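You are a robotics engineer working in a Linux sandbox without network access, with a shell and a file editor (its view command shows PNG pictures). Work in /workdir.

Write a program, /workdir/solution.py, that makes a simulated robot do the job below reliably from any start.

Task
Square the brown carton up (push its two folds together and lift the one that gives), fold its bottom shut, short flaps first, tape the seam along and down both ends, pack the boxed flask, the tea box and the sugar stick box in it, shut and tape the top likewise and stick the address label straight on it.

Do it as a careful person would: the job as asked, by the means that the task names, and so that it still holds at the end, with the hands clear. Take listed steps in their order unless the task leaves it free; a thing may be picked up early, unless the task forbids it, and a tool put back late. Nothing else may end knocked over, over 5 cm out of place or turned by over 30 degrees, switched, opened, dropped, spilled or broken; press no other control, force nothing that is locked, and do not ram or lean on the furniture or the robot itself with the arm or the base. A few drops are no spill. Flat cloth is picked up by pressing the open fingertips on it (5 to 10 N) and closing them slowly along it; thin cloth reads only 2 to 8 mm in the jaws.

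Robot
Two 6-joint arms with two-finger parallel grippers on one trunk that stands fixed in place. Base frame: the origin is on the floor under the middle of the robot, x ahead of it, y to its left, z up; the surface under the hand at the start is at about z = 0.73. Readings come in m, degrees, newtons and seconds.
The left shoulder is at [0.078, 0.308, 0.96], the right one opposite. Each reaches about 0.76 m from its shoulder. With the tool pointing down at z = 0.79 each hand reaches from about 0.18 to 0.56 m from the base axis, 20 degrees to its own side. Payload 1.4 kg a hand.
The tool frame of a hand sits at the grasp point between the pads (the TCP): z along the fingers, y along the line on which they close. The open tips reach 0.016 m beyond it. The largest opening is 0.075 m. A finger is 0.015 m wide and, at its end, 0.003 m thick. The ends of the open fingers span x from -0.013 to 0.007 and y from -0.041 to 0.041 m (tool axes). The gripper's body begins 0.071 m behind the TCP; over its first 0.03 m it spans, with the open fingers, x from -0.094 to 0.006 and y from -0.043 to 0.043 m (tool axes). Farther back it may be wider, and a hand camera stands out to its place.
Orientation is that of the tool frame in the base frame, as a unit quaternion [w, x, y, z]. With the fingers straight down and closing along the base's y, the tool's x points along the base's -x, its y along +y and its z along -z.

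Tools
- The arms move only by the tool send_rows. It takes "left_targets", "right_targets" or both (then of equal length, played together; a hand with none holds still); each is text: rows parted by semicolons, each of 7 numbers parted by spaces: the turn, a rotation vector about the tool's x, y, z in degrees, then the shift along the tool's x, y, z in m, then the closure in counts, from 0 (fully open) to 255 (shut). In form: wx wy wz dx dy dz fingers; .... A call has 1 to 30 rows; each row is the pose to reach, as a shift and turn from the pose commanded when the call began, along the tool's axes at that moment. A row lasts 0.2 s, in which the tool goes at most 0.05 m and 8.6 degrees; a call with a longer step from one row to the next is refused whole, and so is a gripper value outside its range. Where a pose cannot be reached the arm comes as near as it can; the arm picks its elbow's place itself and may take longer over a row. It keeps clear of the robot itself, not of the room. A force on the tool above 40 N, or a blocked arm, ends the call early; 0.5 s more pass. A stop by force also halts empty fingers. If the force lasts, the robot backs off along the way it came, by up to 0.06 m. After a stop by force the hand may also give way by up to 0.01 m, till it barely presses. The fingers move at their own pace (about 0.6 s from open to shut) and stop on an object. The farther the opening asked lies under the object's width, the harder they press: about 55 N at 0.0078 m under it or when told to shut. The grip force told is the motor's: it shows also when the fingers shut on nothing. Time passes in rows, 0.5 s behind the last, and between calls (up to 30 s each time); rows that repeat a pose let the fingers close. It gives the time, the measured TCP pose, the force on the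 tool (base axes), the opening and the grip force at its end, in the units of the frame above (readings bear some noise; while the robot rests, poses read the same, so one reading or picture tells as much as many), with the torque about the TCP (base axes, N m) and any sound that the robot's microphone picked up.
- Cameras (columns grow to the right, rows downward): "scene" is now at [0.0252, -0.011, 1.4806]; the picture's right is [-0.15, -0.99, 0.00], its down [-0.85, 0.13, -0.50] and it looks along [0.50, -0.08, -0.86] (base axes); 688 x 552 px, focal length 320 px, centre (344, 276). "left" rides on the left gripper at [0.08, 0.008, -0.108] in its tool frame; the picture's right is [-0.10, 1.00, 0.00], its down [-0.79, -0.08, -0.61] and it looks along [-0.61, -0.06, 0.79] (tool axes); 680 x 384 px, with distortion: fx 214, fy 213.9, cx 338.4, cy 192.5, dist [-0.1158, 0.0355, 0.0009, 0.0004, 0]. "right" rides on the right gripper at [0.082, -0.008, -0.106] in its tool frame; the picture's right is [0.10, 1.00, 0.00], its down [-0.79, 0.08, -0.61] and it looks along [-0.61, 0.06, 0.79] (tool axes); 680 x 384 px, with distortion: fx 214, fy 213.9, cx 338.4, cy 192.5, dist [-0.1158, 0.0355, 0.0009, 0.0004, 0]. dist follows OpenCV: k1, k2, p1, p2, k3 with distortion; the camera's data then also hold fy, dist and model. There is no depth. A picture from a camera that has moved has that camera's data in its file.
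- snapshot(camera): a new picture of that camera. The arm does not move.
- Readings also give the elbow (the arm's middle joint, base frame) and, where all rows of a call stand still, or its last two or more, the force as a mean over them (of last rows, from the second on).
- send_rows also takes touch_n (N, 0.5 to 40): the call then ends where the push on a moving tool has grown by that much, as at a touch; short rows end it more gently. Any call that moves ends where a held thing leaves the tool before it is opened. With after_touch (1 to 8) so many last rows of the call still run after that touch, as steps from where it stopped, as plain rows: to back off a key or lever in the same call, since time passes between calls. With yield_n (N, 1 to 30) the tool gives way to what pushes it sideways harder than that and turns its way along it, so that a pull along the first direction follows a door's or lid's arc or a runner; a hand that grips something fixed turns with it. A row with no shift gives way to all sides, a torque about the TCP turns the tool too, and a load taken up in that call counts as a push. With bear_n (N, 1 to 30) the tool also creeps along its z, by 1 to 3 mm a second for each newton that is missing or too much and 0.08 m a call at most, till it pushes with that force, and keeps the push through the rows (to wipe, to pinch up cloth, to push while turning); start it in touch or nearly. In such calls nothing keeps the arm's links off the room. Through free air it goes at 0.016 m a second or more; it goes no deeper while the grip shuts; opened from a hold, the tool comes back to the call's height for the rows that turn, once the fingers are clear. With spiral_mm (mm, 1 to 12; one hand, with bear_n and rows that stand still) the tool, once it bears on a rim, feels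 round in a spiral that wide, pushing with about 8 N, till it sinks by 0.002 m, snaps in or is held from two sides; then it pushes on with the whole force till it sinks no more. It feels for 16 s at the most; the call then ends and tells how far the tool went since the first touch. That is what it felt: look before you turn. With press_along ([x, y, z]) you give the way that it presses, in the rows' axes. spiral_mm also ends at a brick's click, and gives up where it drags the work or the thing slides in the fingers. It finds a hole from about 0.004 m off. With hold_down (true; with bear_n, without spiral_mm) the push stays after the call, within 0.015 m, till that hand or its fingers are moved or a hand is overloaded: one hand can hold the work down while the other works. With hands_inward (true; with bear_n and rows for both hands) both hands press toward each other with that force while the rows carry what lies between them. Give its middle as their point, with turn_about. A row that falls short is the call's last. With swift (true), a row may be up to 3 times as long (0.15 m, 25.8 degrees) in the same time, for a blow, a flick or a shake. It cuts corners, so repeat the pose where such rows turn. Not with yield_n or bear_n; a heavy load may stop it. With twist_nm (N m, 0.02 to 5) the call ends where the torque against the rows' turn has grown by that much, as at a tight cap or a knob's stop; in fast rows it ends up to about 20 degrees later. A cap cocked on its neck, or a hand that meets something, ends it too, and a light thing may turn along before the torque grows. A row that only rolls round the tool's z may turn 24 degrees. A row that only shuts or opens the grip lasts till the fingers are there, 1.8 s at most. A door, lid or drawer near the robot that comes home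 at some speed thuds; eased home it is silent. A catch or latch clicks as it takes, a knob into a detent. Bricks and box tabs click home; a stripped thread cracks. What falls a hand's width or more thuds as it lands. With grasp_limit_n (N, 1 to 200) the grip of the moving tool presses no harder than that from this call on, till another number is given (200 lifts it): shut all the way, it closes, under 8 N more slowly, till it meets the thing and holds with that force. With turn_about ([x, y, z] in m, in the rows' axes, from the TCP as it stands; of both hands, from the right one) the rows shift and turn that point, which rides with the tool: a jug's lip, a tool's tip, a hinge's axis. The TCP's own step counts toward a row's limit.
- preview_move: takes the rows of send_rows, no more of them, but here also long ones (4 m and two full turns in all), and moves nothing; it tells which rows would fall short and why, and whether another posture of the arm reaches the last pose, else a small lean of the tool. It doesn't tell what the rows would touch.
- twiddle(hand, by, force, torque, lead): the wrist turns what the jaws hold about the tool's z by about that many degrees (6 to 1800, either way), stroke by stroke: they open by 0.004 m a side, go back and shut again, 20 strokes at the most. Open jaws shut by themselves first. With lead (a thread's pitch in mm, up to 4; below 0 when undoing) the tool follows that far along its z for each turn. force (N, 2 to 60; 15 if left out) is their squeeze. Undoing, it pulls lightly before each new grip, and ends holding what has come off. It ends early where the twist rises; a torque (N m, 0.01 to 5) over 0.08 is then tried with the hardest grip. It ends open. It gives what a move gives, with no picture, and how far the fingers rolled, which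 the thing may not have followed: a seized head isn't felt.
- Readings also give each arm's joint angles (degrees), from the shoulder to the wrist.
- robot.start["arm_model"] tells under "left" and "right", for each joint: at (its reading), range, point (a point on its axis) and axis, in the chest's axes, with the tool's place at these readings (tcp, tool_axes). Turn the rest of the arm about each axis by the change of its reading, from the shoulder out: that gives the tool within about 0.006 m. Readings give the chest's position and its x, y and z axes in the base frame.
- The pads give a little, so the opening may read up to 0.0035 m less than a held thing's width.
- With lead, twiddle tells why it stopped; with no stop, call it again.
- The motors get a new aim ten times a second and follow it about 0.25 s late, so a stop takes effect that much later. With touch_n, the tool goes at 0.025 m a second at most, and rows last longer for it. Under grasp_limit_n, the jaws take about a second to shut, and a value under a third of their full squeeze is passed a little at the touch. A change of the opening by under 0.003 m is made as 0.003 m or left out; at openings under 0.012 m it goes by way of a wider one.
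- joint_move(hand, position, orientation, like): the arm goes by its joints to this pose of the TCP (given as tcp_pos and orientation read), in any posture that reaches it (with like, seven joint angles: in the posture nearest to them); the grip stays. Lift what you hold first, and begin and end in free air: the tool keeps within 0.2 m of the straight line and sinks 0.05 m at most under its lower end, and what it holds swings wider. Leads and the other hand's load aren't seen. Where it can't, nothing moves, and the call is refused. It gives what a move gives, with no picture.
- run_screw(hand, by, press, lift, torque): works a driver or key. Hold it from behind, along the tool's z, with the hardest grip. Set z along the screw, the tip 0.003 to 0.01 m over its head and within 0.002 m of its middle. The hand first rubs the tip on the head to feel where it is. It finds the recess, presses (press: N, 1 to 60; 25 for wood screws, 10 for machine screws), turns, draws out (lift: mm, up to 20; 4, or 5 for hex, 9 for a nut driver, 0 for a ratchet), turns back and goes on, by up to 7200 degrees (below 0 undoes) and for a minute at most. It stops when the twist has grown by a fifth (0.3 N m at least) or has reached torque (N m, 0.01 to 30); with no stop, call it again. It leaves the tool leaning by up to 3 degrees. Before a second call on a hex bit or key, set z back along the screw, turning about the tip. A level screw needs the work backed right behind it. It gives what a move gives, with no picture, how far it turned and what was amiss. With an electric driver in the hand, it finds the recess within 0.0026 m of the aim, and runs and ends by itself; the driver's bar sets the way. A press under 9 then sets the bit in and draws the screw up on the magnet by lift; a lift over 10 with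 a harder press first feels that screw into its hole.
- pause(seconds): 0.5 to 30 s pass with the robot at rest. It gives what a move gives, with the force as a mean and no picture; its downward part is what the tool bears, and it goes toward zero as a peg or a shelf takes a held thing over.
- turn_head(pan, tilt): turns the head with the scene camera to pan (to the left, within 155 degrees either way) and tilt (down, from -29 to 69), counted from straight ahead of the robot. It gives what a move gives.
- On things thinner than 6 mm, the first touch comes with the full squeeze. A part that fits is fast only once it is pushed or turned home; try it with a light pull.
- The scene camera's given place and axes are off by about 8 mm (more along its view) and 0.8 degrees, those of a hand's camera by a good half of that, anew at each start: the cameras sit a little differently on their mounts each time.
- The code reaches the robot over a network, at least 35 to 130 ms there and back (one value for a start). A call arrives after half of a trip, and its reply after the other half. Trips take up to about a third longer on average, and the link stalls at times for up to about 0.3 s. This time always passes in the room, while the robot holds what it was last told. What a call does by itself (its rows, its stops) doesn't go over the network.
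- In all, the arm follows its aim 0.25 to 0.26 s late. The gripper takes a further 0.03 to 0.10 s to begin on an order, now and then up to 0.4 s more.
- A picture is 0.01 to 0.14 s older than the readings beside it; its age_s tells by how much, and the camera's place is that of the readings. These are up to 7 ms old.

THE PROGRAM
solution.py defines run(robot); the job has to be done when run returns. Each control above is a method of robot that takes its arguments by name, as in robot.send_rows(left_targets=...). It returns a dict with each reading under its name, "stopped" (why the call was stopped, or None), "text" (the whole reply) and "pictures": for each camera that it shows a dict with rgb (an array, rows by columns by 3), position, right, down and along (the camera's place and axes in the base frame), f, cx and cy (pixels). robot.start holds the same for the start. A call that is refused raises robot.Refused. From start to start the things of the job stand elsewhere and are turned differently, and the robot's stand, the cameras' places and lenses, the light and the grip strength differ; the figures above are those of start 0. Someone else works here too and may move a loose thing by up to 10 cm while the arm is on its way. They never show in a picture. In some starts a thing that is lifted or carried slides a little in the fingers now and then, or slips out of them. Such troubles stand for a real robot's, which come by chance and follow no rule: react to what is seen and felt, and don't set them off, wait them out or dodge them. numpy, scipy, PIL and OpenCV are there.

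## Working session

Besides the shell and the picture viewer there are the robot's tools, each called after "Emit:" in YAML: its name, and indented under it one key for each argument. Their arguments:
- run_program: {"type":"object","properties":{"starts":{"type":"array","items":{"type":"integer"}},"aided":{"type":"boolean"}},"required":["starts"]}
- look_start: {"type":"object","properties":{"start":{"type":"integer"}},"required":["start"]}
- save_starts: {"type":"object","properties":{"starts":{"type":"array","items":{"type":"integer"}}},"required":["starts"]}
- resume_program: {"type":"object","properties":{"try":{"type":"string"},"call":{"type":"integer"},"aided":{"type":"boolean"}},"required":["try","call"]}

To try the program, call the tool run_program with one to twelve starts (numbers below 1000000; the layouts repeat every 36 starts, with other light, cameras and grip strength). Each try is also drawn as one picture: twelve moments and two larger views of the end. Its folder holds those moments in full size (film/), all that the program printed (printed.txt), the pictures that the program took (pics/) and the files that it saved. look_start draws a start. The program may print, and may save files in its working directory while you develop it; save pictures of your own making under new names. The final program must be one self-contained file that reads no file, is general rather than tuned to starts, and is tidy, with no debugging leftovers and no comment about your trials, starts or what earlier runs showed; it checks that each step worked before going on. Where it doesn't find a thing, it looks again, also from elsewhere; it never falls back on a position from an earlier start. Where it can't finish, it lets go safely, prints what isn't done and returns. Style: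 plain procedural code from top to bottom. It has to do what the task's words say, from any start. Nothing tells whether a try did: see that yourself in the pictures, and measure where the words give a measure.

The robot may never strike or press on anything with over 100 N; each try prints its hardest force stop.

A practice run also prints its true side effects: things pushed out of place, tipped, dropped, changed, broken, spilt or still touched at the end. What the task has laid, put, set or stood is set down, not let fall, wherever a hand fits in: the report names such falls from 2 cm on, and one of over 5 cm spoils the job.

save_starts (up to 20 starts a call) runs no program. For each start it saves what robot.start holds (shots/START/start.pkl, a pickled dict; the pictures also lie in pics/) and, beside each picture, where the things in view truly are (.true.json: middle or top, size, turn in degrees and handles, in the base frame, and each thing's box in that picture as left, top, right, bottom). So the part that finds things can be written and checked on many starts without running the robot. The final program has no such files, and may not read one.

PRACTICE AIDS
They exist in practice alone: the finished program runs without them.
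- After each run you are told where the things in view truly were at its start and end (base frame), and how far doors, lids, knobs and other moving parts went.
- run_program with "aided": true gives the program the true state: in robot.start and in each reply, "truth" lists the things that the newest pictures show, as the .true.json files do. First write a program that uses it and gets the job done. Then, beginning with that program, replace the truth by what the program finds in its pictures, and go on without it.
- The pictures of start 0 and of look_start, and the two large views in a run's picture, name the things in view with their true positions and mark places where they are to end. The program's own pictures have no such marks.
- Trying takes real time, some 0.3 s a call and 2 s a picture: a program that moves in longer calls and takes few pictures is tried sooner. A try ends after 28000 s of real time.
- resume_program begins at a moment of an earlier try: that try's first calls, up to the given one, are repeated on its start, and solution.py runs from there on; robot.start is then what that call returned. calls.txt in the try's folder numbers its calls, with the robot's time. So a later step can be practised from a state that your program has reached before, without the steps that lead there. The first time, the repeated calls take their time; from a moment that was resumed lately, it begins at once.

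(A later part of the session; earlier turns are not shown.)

Emit:
run_program:
  starts: [163,164,165,166,167,168,169,170,171,172,173,174]

```text
start 163: the program ran to its end; ended at 903 s after 500 calls; force stops 0; side effects: none; picture: runs/136_start163/film.png
truly, at the start (base frame, m): brown carton middle [0.433, -0.255, 0.732], turned -88.0 degrees; boxed flask middle [0.329, 0.039, 0.757], turned -86.0 degrees; brown carton inside top [0.389, -0.257, 0.818], turned -88.0 degrees; tea box middle [0.446, 0.152, 0.751], turned 112.0 degrees; sugar stick box middle [0.445, -0.056, 0.747], turned 18.0 degrees; address label middle [0.581, -0.009, 0.805], turned -71.0 degrees; brown carton front bottom flap middle [0.34, -0.259, 0.732], turned to 0.0 degrees (shut 90.0, open 0.0); brown carton left bottom flap middle [0.342, -0.224, 0.739], turned to 0.0 degrees (shut 90.0, open 0.0); brown carton back bottom flap middle [0.346, -0.429, 0.742], turned to 0.0 degrees (shut 90.0, open 0.0); brown carton left wall middle [0.432, -0.22, 0.739], turned to 2.0 degrees (shut 90.0, open 0.0); brown carton back wall middle [0.44, -0.425, 0.742], turned to 178.0 degrees (shut 90.0, open 0.0); brown carton front top flap middle [0.527, -0.252, 0.732], turned to 0.0 degrees (shut 90.0, open 0.0); brown carton left top flap middle [0.522, -0.217, 0.739], turned to 0.0 degrees (shut 90.0, open 0.0); brown carton back top flap middle [0.534, -0.422, 0.742], turned to 0.0 degrees (shut 90.0, open 0.0); label feeder middle [0.605, -0.001, 0.767], turned -71.0 degrees; red tape gun middle [0.524, -0.676, 0.759], turned 1.0 degrees
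truly, at the end (base frame, m): brown carton middle [0.437, -0.402, 0.782], turned 150.0 degrees; sugar stick box middle [0.502, -0.401, 0.755], turned -30.0 degrees; address label middle [0.494, -0.286, 0.835], turned -119.0 degrees; brown carton front top flap middle [0.458, -0.365, 0.833], turned to 90.2 degrees (shut 90.0, open 0.0); brown carton right top flap middle [0.409, -0.285, 0.829], turned to 89.9 degrees (shut 90.0, open 0.0); brown carton right wall middle [0.371, -0.265, 0.782], turned to 87.8 degrees (shut 90.0, open 0.0); brown carton back top flap middle [0.496, -0.286, 0.833], turned to 90.2 degrees (shut 90.0, open 0.0); brown carton right bottom flap middle [0.409, -0.285, 0.735], turned to 89.7 degrees (shut 90.0, open 0.0); red tape gun middle [0.524, -0.667, 0.759], turned 1.0 degrees
truly, parts that move: brown carton front bottom flap turns from 90 (shut) to 0 (open) degrees: 0 at the start, -1.6 to 90.3 on the way, 90 at the end; brown carton left bottom flap turns from 90 (shut) to 0 (open) degrees: 0 at the start, 0 to 126.8 on the way, 89.7 at the end; brown carton back bottom flap turns from 90 (shut) to 0 (open) degrees: 0 at the start, -8.7 to 90.3 on the way, 90 at the end; brown carton left wall turns from 90 (shut) to 0 (open) degrees: 2 at the start, 2 to 135 on the way, 87.8 at the end; brown carton back wall turns from 90 (shut) to 0 (open) degrees: 178 at the start, 45 to 178 on the way, 92.2 at the end; brown carton front top flap turns from 90 (shut) to 0 (open) degrees: 0 at the start, -2.9 to 90.3 on the way, 90.2 at the end; brown carton left top flap turns from 90 (shut) to 0 (open) degrees: 0 at the start, -4.1 to 111.5 on the way, 89.9 at the end; brown carton back top flap turns from 90 (shut) to 0 (open) degrees: 0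 at the start, -1.3 to 90.3 on the way, 90.2 at the end
Trying to pack the tea: the tea isn't in the jaws.
The carton is packed, taped and labelled.

start 164: the program ran to its end; ended at 870 s after 474 calls; force stops 0; side effects: none; picture: runs/136_start164/film.png
truly, at the start (base frame, m): boxed flask middle [0.428, 0.095, 0.757], turned -90.0 degrees; brown carton inside top [0.493, -0.165, 0.818], turned -90.0 degrees; tea box middle [0.511, 0.235, 0.751], turned 14.0 degrees; sugar stick box middle [0.541, 0.037, 0.747], turned 115.0 degrees; address label middle [0.663, 0.11, 0.805], turned -90.0 degrees; brown carton left bottom flap middle [0.448, -0.13, 0.739], turned to 0.0 degrees (shut 90.0, open 0.0); brown carton front bottom flap middle [0.444, -0.165, 0.732], turned to 0.0 degrees (shut 90.0, open 0.0); brown carton back bottom flap middle [0.444, -0.335, 0.742], turned to 0.0 degrees (shut 90.0, open 0.0); brown carton left wall middle [0.538, -0.13, 0.739], turned to 2.0 degrees (shut 90.0, open 0.0); brown carton back wall middle [0.538, -0.335, 0.742], turned to 178.0 degrees (shut 90.0, open 0.0); brown carton left top flap middle [0.628, -0.13, 0.739], turned to 0.0 degrees (shut 90.0, open 0.0)
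truly, at the end (base frame, m): brown carton middle [0.45, -0.247, 0.782], turned 147.0 degrees; sugar stick box middle [0.505, -0.241, 0.755], turned 144.0 degrees; address label middle [0.518, -0.131, 0.835], turned -123.0 degrees
truly, parts that move: brown carton left bottom flap turns from 90 (shut) to 0 (open) degrees: 0 at the start, -0.1 to 111.6 on the way, 89.8 at the end; brown carton front bottom flap turns from 90 (shut) to 0 (open) degrees: 0 at the start, -1 to 90.3 on the way, 90 at the end; brown carton back bottom flap turns from 90 (shut) to 0 (open) degrees: 0 at the start, -7.7 to 90.3 on the way, 90 at the end; brown carton left wall turns from 90 (shut) to 0 (open) degrees: 2 at the start, 2 to 135 on the way, 87.8 at the end; brown carton back wall turns from 90 (shut) to 0 (open) degrees: 178 at the start, 45 to 178 on the way, 92.2 at the end; brown carton left top flap turns from 90 (shut) to 0 (open) degrees: 0 at the start, -8.1 to 115.1 on the way, 90 at the end; brown carton front top flap turns from 90 (shut) to 0 (open) degrees: 0 at the start, -2.2 to 90.3 on the way, 90.2 at the end; brown carton back top flap turns from 90 (shut) to 0 (open) degrees: 0 at the start, -0.9 to 90.3 on the way, 90.2 at the end
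The carton is packed, taped and labelled.

start 165: the program ran to its end; ended at 1086 s after 586 calls; force stops 0; side effects: none; picture: runs/136_start165/film.png
truly, at the start (base frame, m): brown carton middle [0.522, -0.238, 0.732], turned -84.0 degrees; boxed flask middle [0.416, 0.023, 0.757], turned -88.0 degrees; brown carton inside top [0.478, -0.242, 0.818], turned -84.0 degrees; tea box middle [0.55, 0.036, 0.751], turned -177.0 degrees; sugar stick box middle [0.706, -0.039, 0.747], turned 0.0 degrees; address label middle [0.68, 0.081, 0.805], turned -68.0 degrees; brown carton left bottom flap middle [0.429, -0.212, 0.739], turned to 0.0 degrees (shut 90.0, open 0.0); brown carton front bottom flap middle [0.429, -0.247, 0.732], turned to 0.0 degrees (shut 90.0, open 0.0); brown carton left wall middle [0.518, -0.203, 0.739], turned to 2.0 degrees (shut 90.0, open 0.0); brown carton back bottom flap middle [0.447, -0.416, 0.742], turned to 0.0 degrees (shut 90.0, open 0.0); brown carton back wall middle [0.54, -0.406, 0.742], turned to 178.0 degrees (shut 90.0, open 0.0); brown carton left top flap middle [0.608, -0.193, 0.739], turned to 0.0 degrees (shut 90.0, open 0.0); brown carton front top flap middle [0.616, -0.228, 0.732], turned to 0.0 degrees (shut 90.0, open 0.0); brown carton back top flap middle [0.634, -0.397, 0.742], turned to 0.0 degrees (shut 90.0, open 0.0)
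truly, at the end (base frame, m): brown carton middle [0.43, -0.302, 0.782], turned 161.0 degrees; sugar stick box middle [0.491, -0.29, 0.755], turned 162.0 degrees; address label middle [0.472, -0.178, 0.835], turned -109.0 degrees; brown carton front top flap middle [0.444, -0.261, 0.833], turned to 90.2 degrees (shut 90.0, open 0.0); brown carton right top flap middle [0.381, -0.191, 0.829], turned to 89.9 degrees (shut 90.0, open 0.0)
truly, parts that move: brown carton left bottom flap turns from 90 (shut) to 0 (open) degrees: 0 at the start, 0 to 116.5 on the way, 89.8 at the end; brown carton front bottom flap turns from 90 (shut) to 0 (open) degrees: 0 at the start, -5.2 to 90.3 on the way, 90 at the end; brown carton left wall turns from 90 (shut) to 0 (open) degrees: 2 at the start, 2 to 103 on the way, 87.7 at the end; brown carton back bottom flap turns from 90 (shut) to 0 (open) degrees: 0 at the start, -7.4 to 90.3 on the way, 90 at the end; brown carton back wall turns from 90 (shut) to 0 (open) degrees: 178 at the start, 77 to 178 on the way, 92.3 at the end; brown carton left top flap turns from 90 (shut) to 0 (open) degrees: 0 at the start, -3.7 to 115.4 on the way, 90 at the end; brown carton front top flap turns from 90 (shut) to 0 (open) degrees: 0 at the start, -2.9 to 90.3 on the way, 90.2 at the end; brown carton back top flap turns from 90 (shut) to 0 (open) degrees: 0 at the start, -1.9 to 90.3 on the way, 90.2 at the end
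Trying to stand it bottom up: the sugar doesn't get down to the table.
The carton is packed, taped and labelled.

start 166: the program ran to its end; ended at 910 s after 486 calls; force stops 0; side effects: none; picture: runs/136_start166/film.png
truly, at the start (base frame, m): brown carton middle [0.445, -0.163, 0.732], turned -85.0 degrees; boxed flask middle [0.38, 0.192, 0.757], turned -95.0 degrees; brown carton inside top [0.401, -0.167, 0.818], turned -85.0 degrees; tea box middle [0.498, 0.166, 0.751], turned -114.0 degrees; sugar stick box middle [0.627, 0.003, 0.747], turned 144.0 degrees; address label middle [0.614, 0.207, 0.805], turned -104.0 degrees; brown carton left bottom flap middle [0.353, -0.136, 0.739], turned to 0.0 degrees (shut 90.0, open 0.0); brown carton front bottom flap middle [0.352, -0.171, 0.732], turned to 0.0 degrees (shut 90.0, open 0.0); brown carton left wall middle [0.442, -0.128, 0.739], turned to 2.0 degrees (shut 90.0, open 0.0); brown carton back bottom flap middle [0.366, -0.34, 0.742], turned to 0.0 degrees (shut 90.0, open 0.0); brown carton back wall middle [0.459, -0.332, 0.742], turned to 178.0 degrees (shut 90.0, open 0.0); brown carton left top flap middle [0.532, -0.12, 0.739], turned to 0.0 degrees (shut 90.0, open 0.0); brown carton front top flap middle [0.539, -0.155, 0.732], turned to 0.0 degrees (shut 90.0, open 0.0); brown carton back top flap middle [0.553, -0.324, 0.742], turned to 0.0 degrees (shut 90.0, open 0.0)
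truly, at the end (base frame, m): brown carton middle [0.425, -0.228, 0.782], turned 155.0 degrees; brown carton inside top [0.461, -0.149, 0.738], turned 155.0 degrees; sugar stick box middle [0.482, -0.22, 0.755], turned 157.0 degrees; address label middle [0.476, -0.11, 0.835], turned -115.0 degrees; red tape gun middle [0.531, -0.547, 0.759], turned 15.0 degrees
truly, parts that move: brown carton left bottom flap turns from 90 (shut) to 0 (open) degrees: 0 at the start, -0.2 to 151.5 on the way, 89.7 at the end; brown carton front bottom flap turns from 90 (shut) to 0 (open) degrees: 0 at the start, -1.4 to 90.3 on the way, 90 at the end; brown carton left wall turns from 90 (shut) to 0 (open) degrees: 2 at the start, 2 to 107.2 on the way, 87.7 at the end; brown carton back bottom flap turns from 90 (shut) to 0 (open) degrees: 0 at the start, -6.3 to 90.3 on the way, 90 at the end; brown carton back wall turns from 90 (shut) to 0 (open) degrees: 178 at the start, 72.8 to 178 on the way, 92.3 at the end; brown carton left top flap turns from 90 (shut) to 0 (open) degrees: 0 at the start, -3.6 to 115.1 on the way, 90 at the end; brown carton front top flap turns from 90 (shut) to 0 (open) degrees: 0 at the start, -2.9 to 90.3 on the way, 90.2 at the end; brown carton back top flap turns from 90 (shut) to 0 (open) degrees: 0 at the start, -1.6 to 90.3 on the way, 90.2 at the end
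The carton is packed, taped and labelled.

start 167: the program ran to its end; ended at 869 s after 467 calls; force stops 0; side effects: none; picture: runs/136_start167/film.png
truly, at the start (base frame, m): brown carton middle [0.409, -0.079, 0.732], turned -86.0 degrees; boxed flask middle [0.372, 0.21, 0.757], turned -90.0 degrees; brown carton inside top [0.364, -0.082, 0.818], turned -86.0 degrees; tea box middle [0.526, 0.362, 0.751], turned 42.0 degrees; sugar stick box middle [0.48, 0.13, 0.747], turned 7.0 degrees; address label middle [0.64, 0.196, 0.805], turned -116.0 degrees; brown carton left bottom flap middle [0.317, -0.05, 0.739], turned to 0.0 degrees (shut 90.0, open 0.0); brown carton front bottom flap middle [0.315, -0.086, 0.732], turned to 0.0 degrees (shut 90.0, open 0.0); brown carton left wall middle [0.406, -0.044, 0.739], turned to 2.0 degrees (shut 90.0, open 0.0); brown carton back bottom flap middle [0.328, -0.255, 0.742], turned to 0.0 degrees (shut 90.0, open 0.0); brown carton back wall middle [0.421, -0.248, 0.742], turned to 178.0 degrees (shut 90.0, open 0.0); brown carton left top flap middle [0.496, -0.037, 0.739], turned to 0.0 degrees (shut 90.0, open 0.0); brown carton front top flap middle [0.502, -0.072, 0.732], turned to 0.0 degrees (shut 90.0, open 0.0); label feeder middle [0.663, 0.184, 0.767], turned -116.0 degrees; brown carton back top flap middle [0.515, -0.242, 0.742], turned to 0.0 degrees (shut 90.0, open 0.0)
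truly, at the end (base frame, m): brown carton middle [0.437, -0.222, 0.782], turned 148.0 degrees; brown carton inside top [0.483, -0.148, 0.738], turned 148.0 degrees; sugar stick box middle [0.495, -0.222, 0.755], turned 151.0 degrees; address label middle [0.501, -0.115, 0.835], turned -122.0 degrees
truly, parts that move: brown carton left bottom flap turns from 90 (shut) to 0 (open) degrees: 0 at the start, -0.9 to 129 on the way, 89.8 at the end; brown carton front bottom flap turns from 90 (shut) to 0 (open) degrees: 0 at the start, -1.7 to 90.3 on the way, 90 at the end; brown carton left wall turns from 90 (shut) to 0 (open) degrees: 2 at the start, 2 to 105 on the way, 87.7 at the end; brown carton back bottom flap turns from 90 (shut) to 0 (open) degrees: 0 at the start, -8.1 to 90.3 on the way, 90 at the end; brown carton back wall turns from 90 (shut) to 0 (open) degrees: 178 at the start, 75 to 178 on the way, 92.3 at the end; brown carton left top flap turns from 90 (shut) to 0 (open) degrees: 0 at the start, -3.8 to 115 on the way, 90 at the end; brown carton front top flap turns from 90 (shut) to 0 (open) degrees: 0 at the start, -2.4 to 90.3 on the way, 90.2 at the end; brown carton back top flap turns from 90 (shut) to 0 (open) degrees: 0 at the start, -1.6 to 90.3 on the way, 90.2 at the end
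The carton is packed, taped and labelled.

start 168: the program ran to its end; ended at 859 s after 481 calls; force stops 0; side effects: none; picture: runs/136_start168/film.png
truly, at the start (base frame, m): brown carton middle [0.427, -0.131, 0.732], turned -80.0 degrees; boxed flask middle [0.325, 0.15, 0.757], turned -90.0 degrees; brown carton inside top [0.383, -0.139, 0.818], turned -80.0 degrees; tea box middle [0.494, 0.227, 0.751], turned -157.0 degrees; sugar stick box middle [0.431, 0.089, 0.747], turned -14.0 degrees; address label middle [0.619, 0.164, 0.805], turned -101.0 degrees; brown carton left bottom flap middle [0.333, -0.112, 0.739], turned to 0.0 degrees (shut 90.0, open 0.0); brown carton front bottom flap middle [0.335, -0.147, 0.732], turned to 0.0 degrees (shut 90.0, open 0.0); brown carton left wall middle [0.421, -0.096, 0.739], turned to 2.0 degrees (shut 90.0, open 0.0); brown carton back bottom flap middle [0.365, -0.315, 0.742], turned to 0.0 degrees (shut 90.0, open 0.0); brown carton left top flap middle [0.509, -0.08, 0.739], turned to 0.0 degrees (shut 90.0, open 0.0); brown carton back wall middle [0.458, -0.298, 0.742], turned to 178.0 degrees (shut 90.0, open 0.0); brown carton front top flap middle [0.52, -0.114, 0.732], turned to 0.0 degrees (shut 90.0, open 0.0); brown carton back top flap middle [0.55, -0.281, 0.742], turned to 0.0 degrees (shut 90.0, open 0.0)
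truly, at the end (base frame, m): brown carton middle [0.414, -0.233, 0.782], turned 154.0 degrees; brown carton inside top [0.452, -0.154, 0.738], turned 154.0 degrees; sugar stick box middle [0.482, -0.23, 0.755], turned -23.0 degrees; address label middle [0.473, -0.115, 0.835], turned -116.0 degrees; red tape gun middle [0.474, -0.603, 0.759], turned -10.0 degrees
truly, parts that move: brown carton left bottom flap turns from 90 (shut) to 0 (open) degrees: 0 at the start, 0 to 120.2 on the way, 89.8 at the end; brown carton front bottom flap turns from 90 (shut) to 0 (open) degrees: 0 at the start, -1.1 to 90.3 on the way, 90 at the end; brown carton left wall turns from 90 (shut) to 0 (open) degrees: 2 at the start, 2 to 103.2 on the way, 90.2 at the end; brown carton back bottom flap turns from 90 (shut) to 0 (open) degrees: 0 at the start, -6.9 to 90.3 on the way, 90 at the end; brown carton left top flap turns from 90 (shut) to 0 (open) degrees: 0 at the start, -3.3 to 111 on the way, 90 at the end; brown carton back wall turns from 90 (shut) to 0 (open) degrees: 178 at the start, 76.8 to 178 on the way, 89.7 at the end; brown carton front top flap turns from 90 (shut) to 0 (open) degrees: 0 at the start, -3 to 90.3 on the way, 90.2 at the end; brown carton back top flap turns from 90 (shut) to 0 (open) degrees: 0 at the start, -0.8 to 90.3 on the way, 90.2 at the end
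Trying to shut and tape the bottom: stopped in row 4 (right hand): the held thing left the tool; the commanded pose is now the measured one.
The carton is packed, taped and labelled.

start 169: the program ran to its end; ended at 888 s after 495 calls; force stops 0; side effects: none; picture: runs/136_start169/film.png
truly, at the start (base frame, m): brown carton middle [0.4, -0.092, 0.732], turned -87.0 degrees; boxed flask middle [0.288, 0.256, 0.757], turned -87.0 degrees; brown carton inside top [0.355, -0.094, 0.818], turned -87.0 degrees; tea box middle [0.446, 0.206, 0.751], turned -16.0 degrees; sugar stick box middle [0.422, 0.102, 0.747], turned -177.0 degrees; address label middle [0.574, 0.148, 0.805], turned -76.0 degrees; brown carton left bottom flap middle [0.309, -0.061, 0.739], turned to 0.0 degrees (shut 90.0, open 0.0); brown carton front bottom flap middle [0.306, -0.096, 0.732], turned to 0.0 degrees (shut 90.0, open 0.0); brown carton left wall middle [0.398, -0.057, 0.739], turned to 2.0 degrees (shut 90.0, open 0.0); brown carton back bottom flap middle [0.314, -0.266, 0.742], turned to 0.0 degrees (shut 90.0, open 0.0); brown carton back wall middle [0.408, -0.262, 0.742], turned to 178.0 degrees (shut 90.0, open 0.0); brown carton left top flap middle [0.488, -0.053, 0.739], turned to 0.0 degrees (shut 90.0, open 0.0); brown carton front top flap middle [0.494, -0.087, 0.732], turned to 0.0 degrees (shut 90.0, open 0.0); brown carton back top flap middle [0.502, -0.257, 0.742], turned to 0.0 degrees (shut 90.0, open 0.0); label feeder middle [0.599, 0.154, 0.767], turned -76.0 degrees; red tape gun middle [0.4, -0.477, 0.759], turned 7.0 degrees
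truly, at the end (base frame, m): brown carton middle [0.413, -0.247, 0.782], turned 147.0 degrees; brown carton inside top [0.46, -0.174, 0.738], turned 147.0 degrees; sugar stick box middle [0.473, -0.247, 0.755], turned 148.0 degrees; address label middle [0.484, -0.135, 0.835], turned -122.0 degrees; red tape gun middle [0.398, -0.471, 0.759], turned 11.0 degrees
truly, parts that move: brown carton left bottom flap turns from 90 (shut) to 0 (open) degrees: 0 at the start, -0.5 to 122.6 on the way, 89.8 at the end; brown carton front bottom flap turns from 90 (shut) to 0 (open) degrees: 0 at the start, -1 to 90.3 on the way, 90 at the end; brown carton left wall turns from 90 (shut) to 0 (open) degrees: 2 at the start, 2 to 115.7 on the way, 87.7 at the end; brown carton back bottom flap turns from 90 (shut) to 0 (open) degrees: 0 at the start, -7.9 to 90.3 on the way, 90 at the end; brown carton back wall turns from 90 (shut) to 0 (open) degrees: 178 at the start, 64.3 to 178 on the way, 92.3 at the end; brown carton left top flap turns from 90 (shut) to 0 (open) degrees: 0 at the start, -2.3 to 115.3 on the way, 90 at the end; brown carton front top flap turns from 90 (shut) to 0 (open) degrees: 0 at the start, -2.9 to 90.3 on the way, 90.2 at the end; brown carton back top flap turns from 90 (shut) to 0 (open) degrees: 0 at the start, -1.1 to 90.3 on the way, 90.2 at the end
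Starting the strip: stopped in row 7 (right hand): the held thing left the tool; the commanded pose is now the measured one.
The carton is packed, taped and labelled.

start 170: the program ran to its end; ended at 903 s after 488 calls; force stops 0; side effects: none; picture: runs/136_start170/film.png
truly, at the start (base frame, m): boxed flask middle [0.335, 0.138, 0.757], turned -91.0 degrees; brown carton inside top [0.404, -0.106, 0.818], turned -80.0 degrees; tea box middle [0.432, 0.239, 0.751], turned -60.0 degrees; sugar stick box middle [0.448, 0.072, 0.747], turned 0.0 degrees; address label middle [0.569, 0.217, 0.805], turned -83.0 degrees; brown carton left bottom flap middle [0.354, -0.079, 0.739], turned to 0.0 degrees (shut 90.0, open 0.0); brown carton front bottom flap middle [0.356, -0.114, 0.732], turned to 0.0 degrees (shut 90.0, open 0.0); brown carton left wall middle [0.442, -0.063, 0.739], turned to 2.0 degrees (shut 90.0, open 0.0); brown carton back bottom flap middle [0.385, -0.282, 0.742], turned to 0.0 degrees (shut 90.0, open 0.0); brown carton back wall middle [0.478, -0.265, 0.742], turned to 178.0 degrees (shut 90.0, open 0.0); brown carton left top flap middle [0.531, -0.048, 0.739], turned to 0.0 degrees (shut 90.0, open 0.0); brown carton front top flap middle [0.541, -0.082, 0.732], turned to 0.0 degrees (shut 90.0, open 0.0); brown carton back top flap middle [0.57, -0.249, 0.742], turned to 0.0 degrees (shut 90.0, open 0.0)
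truly, at the end (base frame, m): brown carton middle [0.435, -0.243, 0.782], turned 147.0 degrees; brown carton inside top [0.483, -0.17, 0.738], turned 147.0 degrees; sugar stick box middle [0.491, -0.247, 0.755], turned -35.0 degrees; address label middle [0.506, -0.132, 0.835], turned -122.0 degrees; red tape gun middle [0.489, -0.552, 0.759], turned 13.0 degrees
truly, parts that move: brown carton left bottom flap turns from 90 (shut) to 0 (open) degrees: 0 at the start, 0 to 125.8 on the way, 89.8 at the end; brown carton front bottom flap turns from 90 (shut) to 0 (open) degrees: 0 at the start, -3 to 90.3 on the way, 90 at the end; brown carton left wall turns from 90 (shut) to 0 (open) degrees: 2 at the start, 2 to 106.9 on the way, 87.8 at the end; brown carton back bottom flap turns from 90 (shut) to 0 (open) degrees: 0 at the start, -6.4 to 90.3 on the way, 90 at the end; brown carton back wall turns from 90 (shut) to 0 (open) degrees: 178 at the start, 73.1 to 178 on the way, 92.2 at the end; brown carton left top flap turns from 90 (shut) to 0 (open) degrees: 0 at the start, -3.8 to 109.8 on the way, 89.9 at the end; brown carton front top flap turns from 90 (shut) to 0 (open) degrees: 0 at the start, -2.8 to 90.3 on the way, 90.2 at the end; brown carton back top flap turns from 90 (shut) to 0 (open) degrees: 0 at the start, -1.8 to 90.3 on the way, 90.2 at the end
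The carton is packed, taped and labelled.

start 171: the program ran to its end; ended at 974 s after 514 calls; force stops 0; side effects: none; picture: runs/136_start171/film.png
truly, at the start (base frame, m): brown carton middle [0.466, -0.216, 0.732], turned -69.0 degrees; boxed flask middle [0.383, 0.253, 0.757], turned -95.0 degrees; brown carton inside top [0.424, -0.232, 0.818], turned -69.0 degrees; tea box middle [0.497, 0.181, 0.751], turned 115.0 degrees; sugar stick box middle [0.418, 0.049, 0.747], turned 36.0 degrees; address label middle [0.627, 0.138, 0.805], turned -111.0 degrees; brown carton left bottom flap middle [0.37, -0.215, 0.739], turned to 0.0 degrees (shut 90.0, open 0.0); brown carton front bottom flap middle [0.378, -0.249, 0.732], turned to 0.0 degrees (shut 90.0, open 0.0); brown carton left wall middle [0.454, -0.183, 0.739], turned to 2.0 degrees (shut 90.0, open 0.0); brown carton left top flap middle [0.538, -0.152, 0.739], turned to 0.0 degrees (shut 90.0, open 0.0); brown carton front top flap middle [0.554, -0.183, 0.732], turned to 0.0 degrees (shut 90.0, open 0.0); brown carton back bottom flap middle [0.438, -0.408, 0.742], turned to 0.0 degrees (shut 90.0, open 0.0); brown carton back wall middle [0.526, -0.375, 0.742], turned to 178.0 degrees (shut 90.0, open 0.0); brown carton back top flap middle [0.614, -0.342, 0.742], turned to 0.0 degrees (shut 90.0, open 0.0)
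truly, at the end (base frame, m): brown carton middle [0.421, -0.24, 0.782], turned 149.0 degrees; brown carton inside top [0.466, -0.166, 0.738], turned 149.0 degrees; sugar stick box middle [0.48, -0.24, 0.755], turned -31.0 degrees; address label middle [0.487, -0.124, 0.835], turned -120.0 degrees
truly, parts that move: brown carton left bottom flap turns from 90 (shut) to 0 (open) degrees: 0 at the start, 0 to 117.4 on the way, 89.8 at the end; brown carton front bottom flap turns from 90 (shut) to 0 (open) degrees: 0 at the start, -1.2 to 90.3 on the way, 90 at the end; brown carton left wall turns from 90 (shut) to 0 (open) degrees: 2 at the start, 2 to 102.8 on the way, 87.7 at the end; brown carton left top flap turns from 90 (shut) to 0 (open) degrees: 0 at the start, -2.6 to 114.1 on the way, 90 at the end; brown carton front top flap turns from 90 (shut) to 0 (open) degrees: 0 at the start, -2.2 to 90.3 on the way, 90.2 at the end; brown carton back bottom flap turns from 90 (shut) to 0 (open) degrees: 0 at the start, -8.4 to 90.3 on the way, 90 at the end; brown carton back wall turns from 90 (shut) to 0 (open) degrees: 178 at the start, 77.2 to 178 on the way, 92.3 at the end; brown carton back top flap turns from 90 (shut) to 0 (open) degrees: 0 at the start, -1.8 to 90.3 on the way, 90.2 at the end
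Starting the strip: stopped in row 7 (right hand): the held thing left the tool; the commanded pose is now the measured one.
The carton is packed, taped and labelled.

start 172: the program ran to its end; ended at 1015 s after 555 calls; force stops 0; side effects: none; picture: runs/136_start172/film.png
truly, at the start (base frame, m): boxed flask middle [0.421, -0.002, 0.757], turned 82.0 degrees; brown carton inside top [0.493, -0.215, 0.818], turned -90.0 degrees; tea box middle [0.558, 0.163, 0.751], turned 69.0 degrees; sugar stick box middle [0.534, -0.058, 0.747], turned -178.0 degrees; address label middle [0.663, 0.06, 0.805], turned -90.0 degrees; brown carton left bottom flap middle [0.448, -0.18, 0.739], turned to 0.0 degrees (shut 90.0, open 0.0); brown carton front bottom flap middle [0.444, -0.215, 0.732], turned to 0.0 degrees (shut 90.0, open 0.0); brown carton left wall middle [0.538, -0.18, 0.739], turned to 2.0 degrees (shut 90.0, open 0.0); brown carton back bottom flap middle [0.444, -0.385, 0.742], turned to 0.0 degrees (shut 90.0, open 0.0); brown carton back wall middle [0.538, -0.385, 0.742], turned to 178.0 degrees (shut 90.0, open 0.0); brown carton left top flap middle [0.628, -0.18, 0.739], turned to 0.0 degrees (shut 90.0, open 0.0); brown carton front top flap middle [0.632, -0.215, 0.732], turned to 0.0 degrees (shut 90.0, open 0.0); brown carton back top flap middle [0.632, -0.385, 0.742], turned to 0.0 degrees (shut 90.0, open 0.0)
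truly, at the end (base frame, m): brown carton middle [0.423, -0.255, 0.782], turned 156.0 degrees; sugar stick box middle [0.484, -0.246, 0.755], turned 157.0 degrees; address label middle [0.475, -0.134, 0.835], turned -115.0 degrees
truly, parts that move: brown carton left bottom flap turns from 90 (shut) to 0 (open) degrees: 0 at the start, 0 to 117.4 on the way, 89.8 at the end; brown carton front bottom flap turns from 90 (shut) to 0 (open) degrees: 0 at the start, -1.2 to 90.3 on the way, 90 at the end; brown carton left wall turns from 90 (shut) to 0 (open) degrees: 2 at the start, 2 to 109.3 on the way, 87.7 at the end; brown carton back bottom flap turns from 90 (shut) to 0 (open) degrees: 0 at the start, -8.2 to 90.3 on the way, 90 at the end; brown carton back wall turns from 90 (shut) to 0 (open) degrees: 178 at the start, 70.7 to 178 on the way, 92.3 at the end; brown carton left top flap turns from 90 (shut) to 0 (open) degrees: 0 at the start, -3.8 to 112 on the way, 90 at the end; brown carton front top flap turns from 90 (shut) to 0 (open) degrees: 0 at the start, -3.1 to 90.3 on the way, 90.2 at the end; brown carton back top flap turns from 90 (shut) to 0 (open) degrees: 0 at the start, -2.7 to 90.3 on the way, 90.2 at the end
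The carton is packed, taped and labelled.

start 173: the program ran to its end; ended at 968 s after 507 calls; force stops 0; side effects: none; picture: runs/136_start173/film.png
truly, at the start (base frame, m): brown carton middle [0.438, -0.165, 0.732], turned -90.0 degrees; boxed flask middle [0.328, 0.122, 0.757], turned -75.0 degrees; brown carton inside top [0.393, -0.165, 0.818], turned -90.0 degrees; tea box middle [0.445, 0.217, 0.751], turned 129.0 degrees; sugar stick box middle [0.455, 0.063, 0.747], turned 171.0 degrees; address label middle [0.563, 0.11, 0.805], turned -90.0 degrees; brown carton left bottom flap middle [0.348, -0.13, 0.739], turned to 0.0 degrees (shut 90.0, open 0.0); brown carton front bottom flap middle [0.344, -0.165, 0.732], turned to 0.0 degrees (shut 90.0, open 0.0); brown carton left wall middle [0.438, -0.13, 0.739], turned to 2.0 degrees (shut 90.0, open 0.0); brown carton back bottom flap middle [0.344, -0.335, 0.742], turned to 0.0 degrees (shut 90.0, open 0.0); brown carton left top flap middle [0.528, -0.13, 0.739], turned to 0.0 degrees (shut 90.0, open 0.0); brown carton front top flap middle [0.532, -0.165, 0.732], turned to 0.0 degrees (shut 90.0, open 0.0); brown carton back wall middle [0.438, -0.335, 0.742], turned to 178.0 degrees (shut 90.0, open 0.0); brown carton back top flap middle [0.532, -0.335, 0.742], turned to 0.0 degrees (shut 90.0, open 0.0); label feeder middle [0.589, 0.11, 0.767], turned -90.0 degrees
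truly, at the end (base frame, m): brown carton middle [0.406, -0.238, 0.782], turned 156.0 degrees; brown carton inside top [0.442, -0.159, 0.738], turned 156.0 degrees; sugar stick box middle [0.469, -0.228, 0.755], turned 160.0 degrees; address label middle [0.456, -0.121, 0.835], turned -115.0 degrees; red tape gun middle [0.495, -0.6, 0.759], turned 11.0 degrees
truly, parts that move: brown carton left bottom flap turns from 90 (shut) to 0 (open) degrees: 0 at the start, 0 to 125.5 on the way, 89.7 at the end; brown carton front bottom flap turns from 90 (shut) to 0 (open) degrees: 0 at the start, -1.6 to 90.3 on the way, 90 at the end; brown carton left wall turns from 90 (shut) to 0 (open) degrees: 2 at the start, 2 to 104.3 on the way, 90.5 at the end; brown carton back bottom flap turns from 90 (shut) to 0 (open) degrees: 0 at the start, -8.5 to 90.3 on the way, 90 at the end; brown carton left top flap turns from 90 (shut) to 0 (open) degrees: 0 at the start, -3.5 to 114 on the way, 90 at the end; brown carton front top flap turns from 90 (shut) to 0 (open) degrees: 0 at the start, -2.4 to 90.3 on the way, 90.2 at the end; brown carton back wall turns from 90 (shut) to 0 (open) degrees: 178 at the start, 75.7 to 178 on the way, 89.5 at the end; brown carton back top flap turns from 90 (shut) to 0 (open) degrees: 0 at the start, -1.9 to 90.3 on the way, 90.2 at the end
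Trying to square the carton: the sugar was moved.
Starting the strip: stopped in row 7 (right hand): the held thing left the tool; the commanded pose is now the measured one.
The carton is packed, taped and labelled.

start 174: the program ran to its end; ended at 945 s after 523 calls; force stops 0; side effects: none; picture: runs/136_start174/film.png
truly, at the start (base frame, m): brown carton middle [0.488, -0.265, 0.732], turned -90.0 degrees; boxed flask middle [0.384, 0.037, 0.757], turned 102.0 degrees; brown carton inside top [0.443, -0.265, 0.818], turned -90.0 degrees; tea box middle [0.496, -0.017, 0.751], turned 80.0 degrees; sugar stick box middle [0.386, -0.103, 0.747], turned 177.0 degrees; address label middle [0.613, 0.01, 0.805], turned -90.0 degrees; brown carton left bottom flap middle [0.398, -0.23, 0.739], turned to 0.0 degrees (shut 90.0, open 0.0); brown carton front bottom flap middle [0.394, -0.265, 0.732], turned to 0.0 degrees (shut 90.0, open 0.0); brown carton left wall middle [0.488, -0.23, 0.739], turned to 2.0 degrees (shut 90.0, open 0.0); brown carton back bottom flap middle [0.394, -0.435, 0.742], turned to 0.0 degrees (shut 90.0, open 0.0); brown carton left top flap middle [0.578, -0.23, 0.739], turned to 0.0 degrees (shut 90.0, open 0.0); brown carton back wall middle [0.488, -0.435, 0.742], turned to 178.0 degrees (shut 90.0, open 0.0); brown carton front top flap middle [0.582, -0.265, 0.732], turned to 0.0 degrees (shut 90.0, open 0.0); brown carton back top flap middle [0.582, -0.435, 0.742], turned to 0.0 degrees (shut 90.0, open 0.0)
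truly, at the end (base frame, m): brown carton middle [0.415, -0.315, 0.782], turned 163.0 degrees; sugar stick box middle [0.477, -0.3, 0.755], turned 165.0 degrees; address label middle [0.449, -0.186, 0.835], turned -108.0 degrees; brown carton front top flap middle [0.428, -0.273, 0.833], turned to 90.2 degrees (shut 90.0, open 0.0); brown carton right top flap middle [0.362, -0.206, 0.829], turned to 89.9 degrees (shut 90.0, open 0.0); brown carton right wall middle [0.321, -0.195, 0.782], turned to 87.7 degrees (shut 90.0, open 0.0)
truly, parts that move: brown carton left bottom flap turns from 90 (shut) to 0 (open) degrees: 0 at the start, 0 to 123 on the way, 89.8 at the end; brown carton front bottom flap turns from 90 (shut) to 0 (open) degrees: 0 at the start, 0 to 90.3 on the way, 90 at the end; brown carton left wall turns from 90 (shut) to 0 (open) degrees: 2 at the start, 2 to 101.8 on the way, 87.7 at the end; brown carton back bottom flap turns from 90 (shut) to 0 (open) degrees: 0 at the start, -7.7 to 90.3 on the way, 90 at the end; brown carton left top flap turns from 90 (shut) to 0 (open) degrees: 0 at the start, -4.7 to 110.1 on the way, 90 at the end; brown carton back wall turns from 90 (shut) to 0 (open) degrees: 178 at the start, 78.2 to 178 on the way, 92.3 at the end; brown carton front top flap turns from 90 (shut) to 0 (open) degrees: 0 at the start, -4.2 to 90.3 on the way, 90.2 at the end; brown carton back top flap turns from 90 (shut) to 0 (open) degrees: 0 at the start, -1.2 to 90.3 on the way, 90.2 at the end
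Trying to square the carton: stopped in row 7 (left hand): the held thing left the tool; the commanded pose is now the measured one.
Trying to pack the sugar: the sugar was moved.
The carton is packed, taped and labelled.
```

```bash
cd /workdir; rm -f v/ends.png v/tapes.png; cat dev/ends.py dev/tapes.py; python3 dev/ends.py 136; python3 dev/tapes.py 136; ls -la v/ends.png v/tapes.png; ls runs/136_start163 runs/136_start163/film
```

```text
#!/usr/bin/env python3
"""ends.py RUN -> v/ends.png: zoomed last scene picture of each try"""
import sys, glob, json, numpy as np, cv2
run = sys.argv[1]
tiles = []
for d in sorted(glob.glob(f"/workdir/runs/{run}_start*"), key=lambda s: int(s.split("start")[1])):
    f = sorted(glob.glob(d + "/pics/*_scene.png"))[-1]
    j = json.load(open(f[:-4] + ".json"))
    im = cv2.imread(f)
    p = np.array([0.44, -0.18, 0.80]) - j["position"]
    u = j["cx"] + j["f"] * (p @ j["right"]) / (p @ j["along"]); v = j["cy"] + j["f"] * (p @ j["down"]) / (p @ j["along"])
    c = cv2.getRectSubPix(im, (150, 150), (float(u), float(v)))
    c = cv2.resize(c, None, fx=3, fy=3, interpolation=cv2.INTER_CUBIC)
    cv2.putText(c, d.split("start")[1], (5, 25), 0, 0.8, (0, 255, 255), 2)
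    tiles.append(c)
while len(tiles) % 4: tiles.append(np.zeros_like(tiles[0]))
cv2.imwrite("/workdir/v/ends.png", np.vstack([np.hstack(tiles[i:i + 4]) for i in range(0, len(tiles), 4)]))
#!/usr/bin/env python3
"""tapes.py RUN -> v/tapes_K.png: per try the bottom tape (scene), bottom far wall, top far wall (right camera), packed carton"""
import sys, glob, json, numpy as np, cv2, os
run = sys.argv[1]
def crop(f, half=85):
    j = json.load(open(f[:-4] + ".json")); im = cv2.imread(f)
    p = np.array([0.43, -0.2, 0.83]) - j["position"]
    u = j["cx"] + j["f"] * (p @ j["right"]) / (p @ j["along"]); v = j["cy"] + j["f"] * (p @ j["down"]) / (p @ j["along"])
    return cv2.resize(cv2.getRectSubPix(im, (2 * half, 2 * half), (float(u), float(v))), (250, 250), interpolation=cv2.INTER_CUBIC)
rows = []
for d in sorted(glob.glob(f"/workdir/runs/{run}_start*"), key=lambda s: int(s.split("start")[1])):
    num = lambda f: int(os.path.basename(f).split("_")[0])
    scenes = sorted(glob.glob(d + "/pics/*_scene.png"), key=num)
    far = [f for f in sorted(glob.glob(d + "/pics/*_right.png"), key=num) if num(f) > 100 and json.load(open(f[:-4] + ".json"))["along"][2] > -0.3 and json.load(open(f[:-4] + ".json"))["position"][0] > 0.47 and json.load(open(f[:-4] + ".json"))["position"][1] > -0.5]
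    print(d[-3:], [num(f) for f in far])
    lefts = [f for f in sorted(glob.glob(d + "/pics/*_left.png"), key=num) if num(f) > 200]
    if not far: continue
    bottom = [f for f in far if num(f) < num(lefts[0])][-1]; top = far[-1]
    tiles = [crop([f for f in scenes if num(f) < num(bottom)][-1])]
    for f in (bottom, top):
        im = cv2.imread(f)[::-1, ::-1][184:, :400].astype(float)
        tiles.append(cv2.resize(np.clip(im * 1.9, 0, 255).astype(np.uint8), (230, 250)))
    after = [f for f in scenes if num(f) > num(lefts[-1]) and num(f) < num(top)]
    tiles.append(crop(after[min(4, len(after) - 1)]))
    c = np.hstack(tiles); cv2.putText(c, d.split("start")[1], (5, 25), 0, 0.8, (0, 255, 255), 2); rows.append(c)
while len(rows) % 2: rows.append(np.zeros_like(rows[0]))
cv2.imwrite("/workdir/v/tapes.png", np.vstack([np.hstack(rows[i:i + 2]) for i in range(0, len(rows), 2)]))
163 [258, 471]
164 [255, 457]
165 [354, 557]
166 [262, 464]
167 [246, 449]
168 [253, 457]
169 [275, 480]
170 [275, 472]
171 [280, 493]
172 [318, 534]
173 [271, 484]
174 [276, 500]
-rw-r--r-- 1 agent agent 2078039 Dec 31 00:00 v/ends.png
-rw-r--r-- 1 agent agent 3725842 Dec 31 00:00 v/tapes.png
runs/136_start163:
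calls.txt
film
film.png
pics
printed.txt
solution.py

runs/136_start163/film:
00_0s.png
01_208s.png
02_450s.png
03_486s.png
04_558s.png
05_600s.png
06_699s.png
07_795s.png
08_825s.png
09_842s.png
10_902s.png
11_903s.png
```

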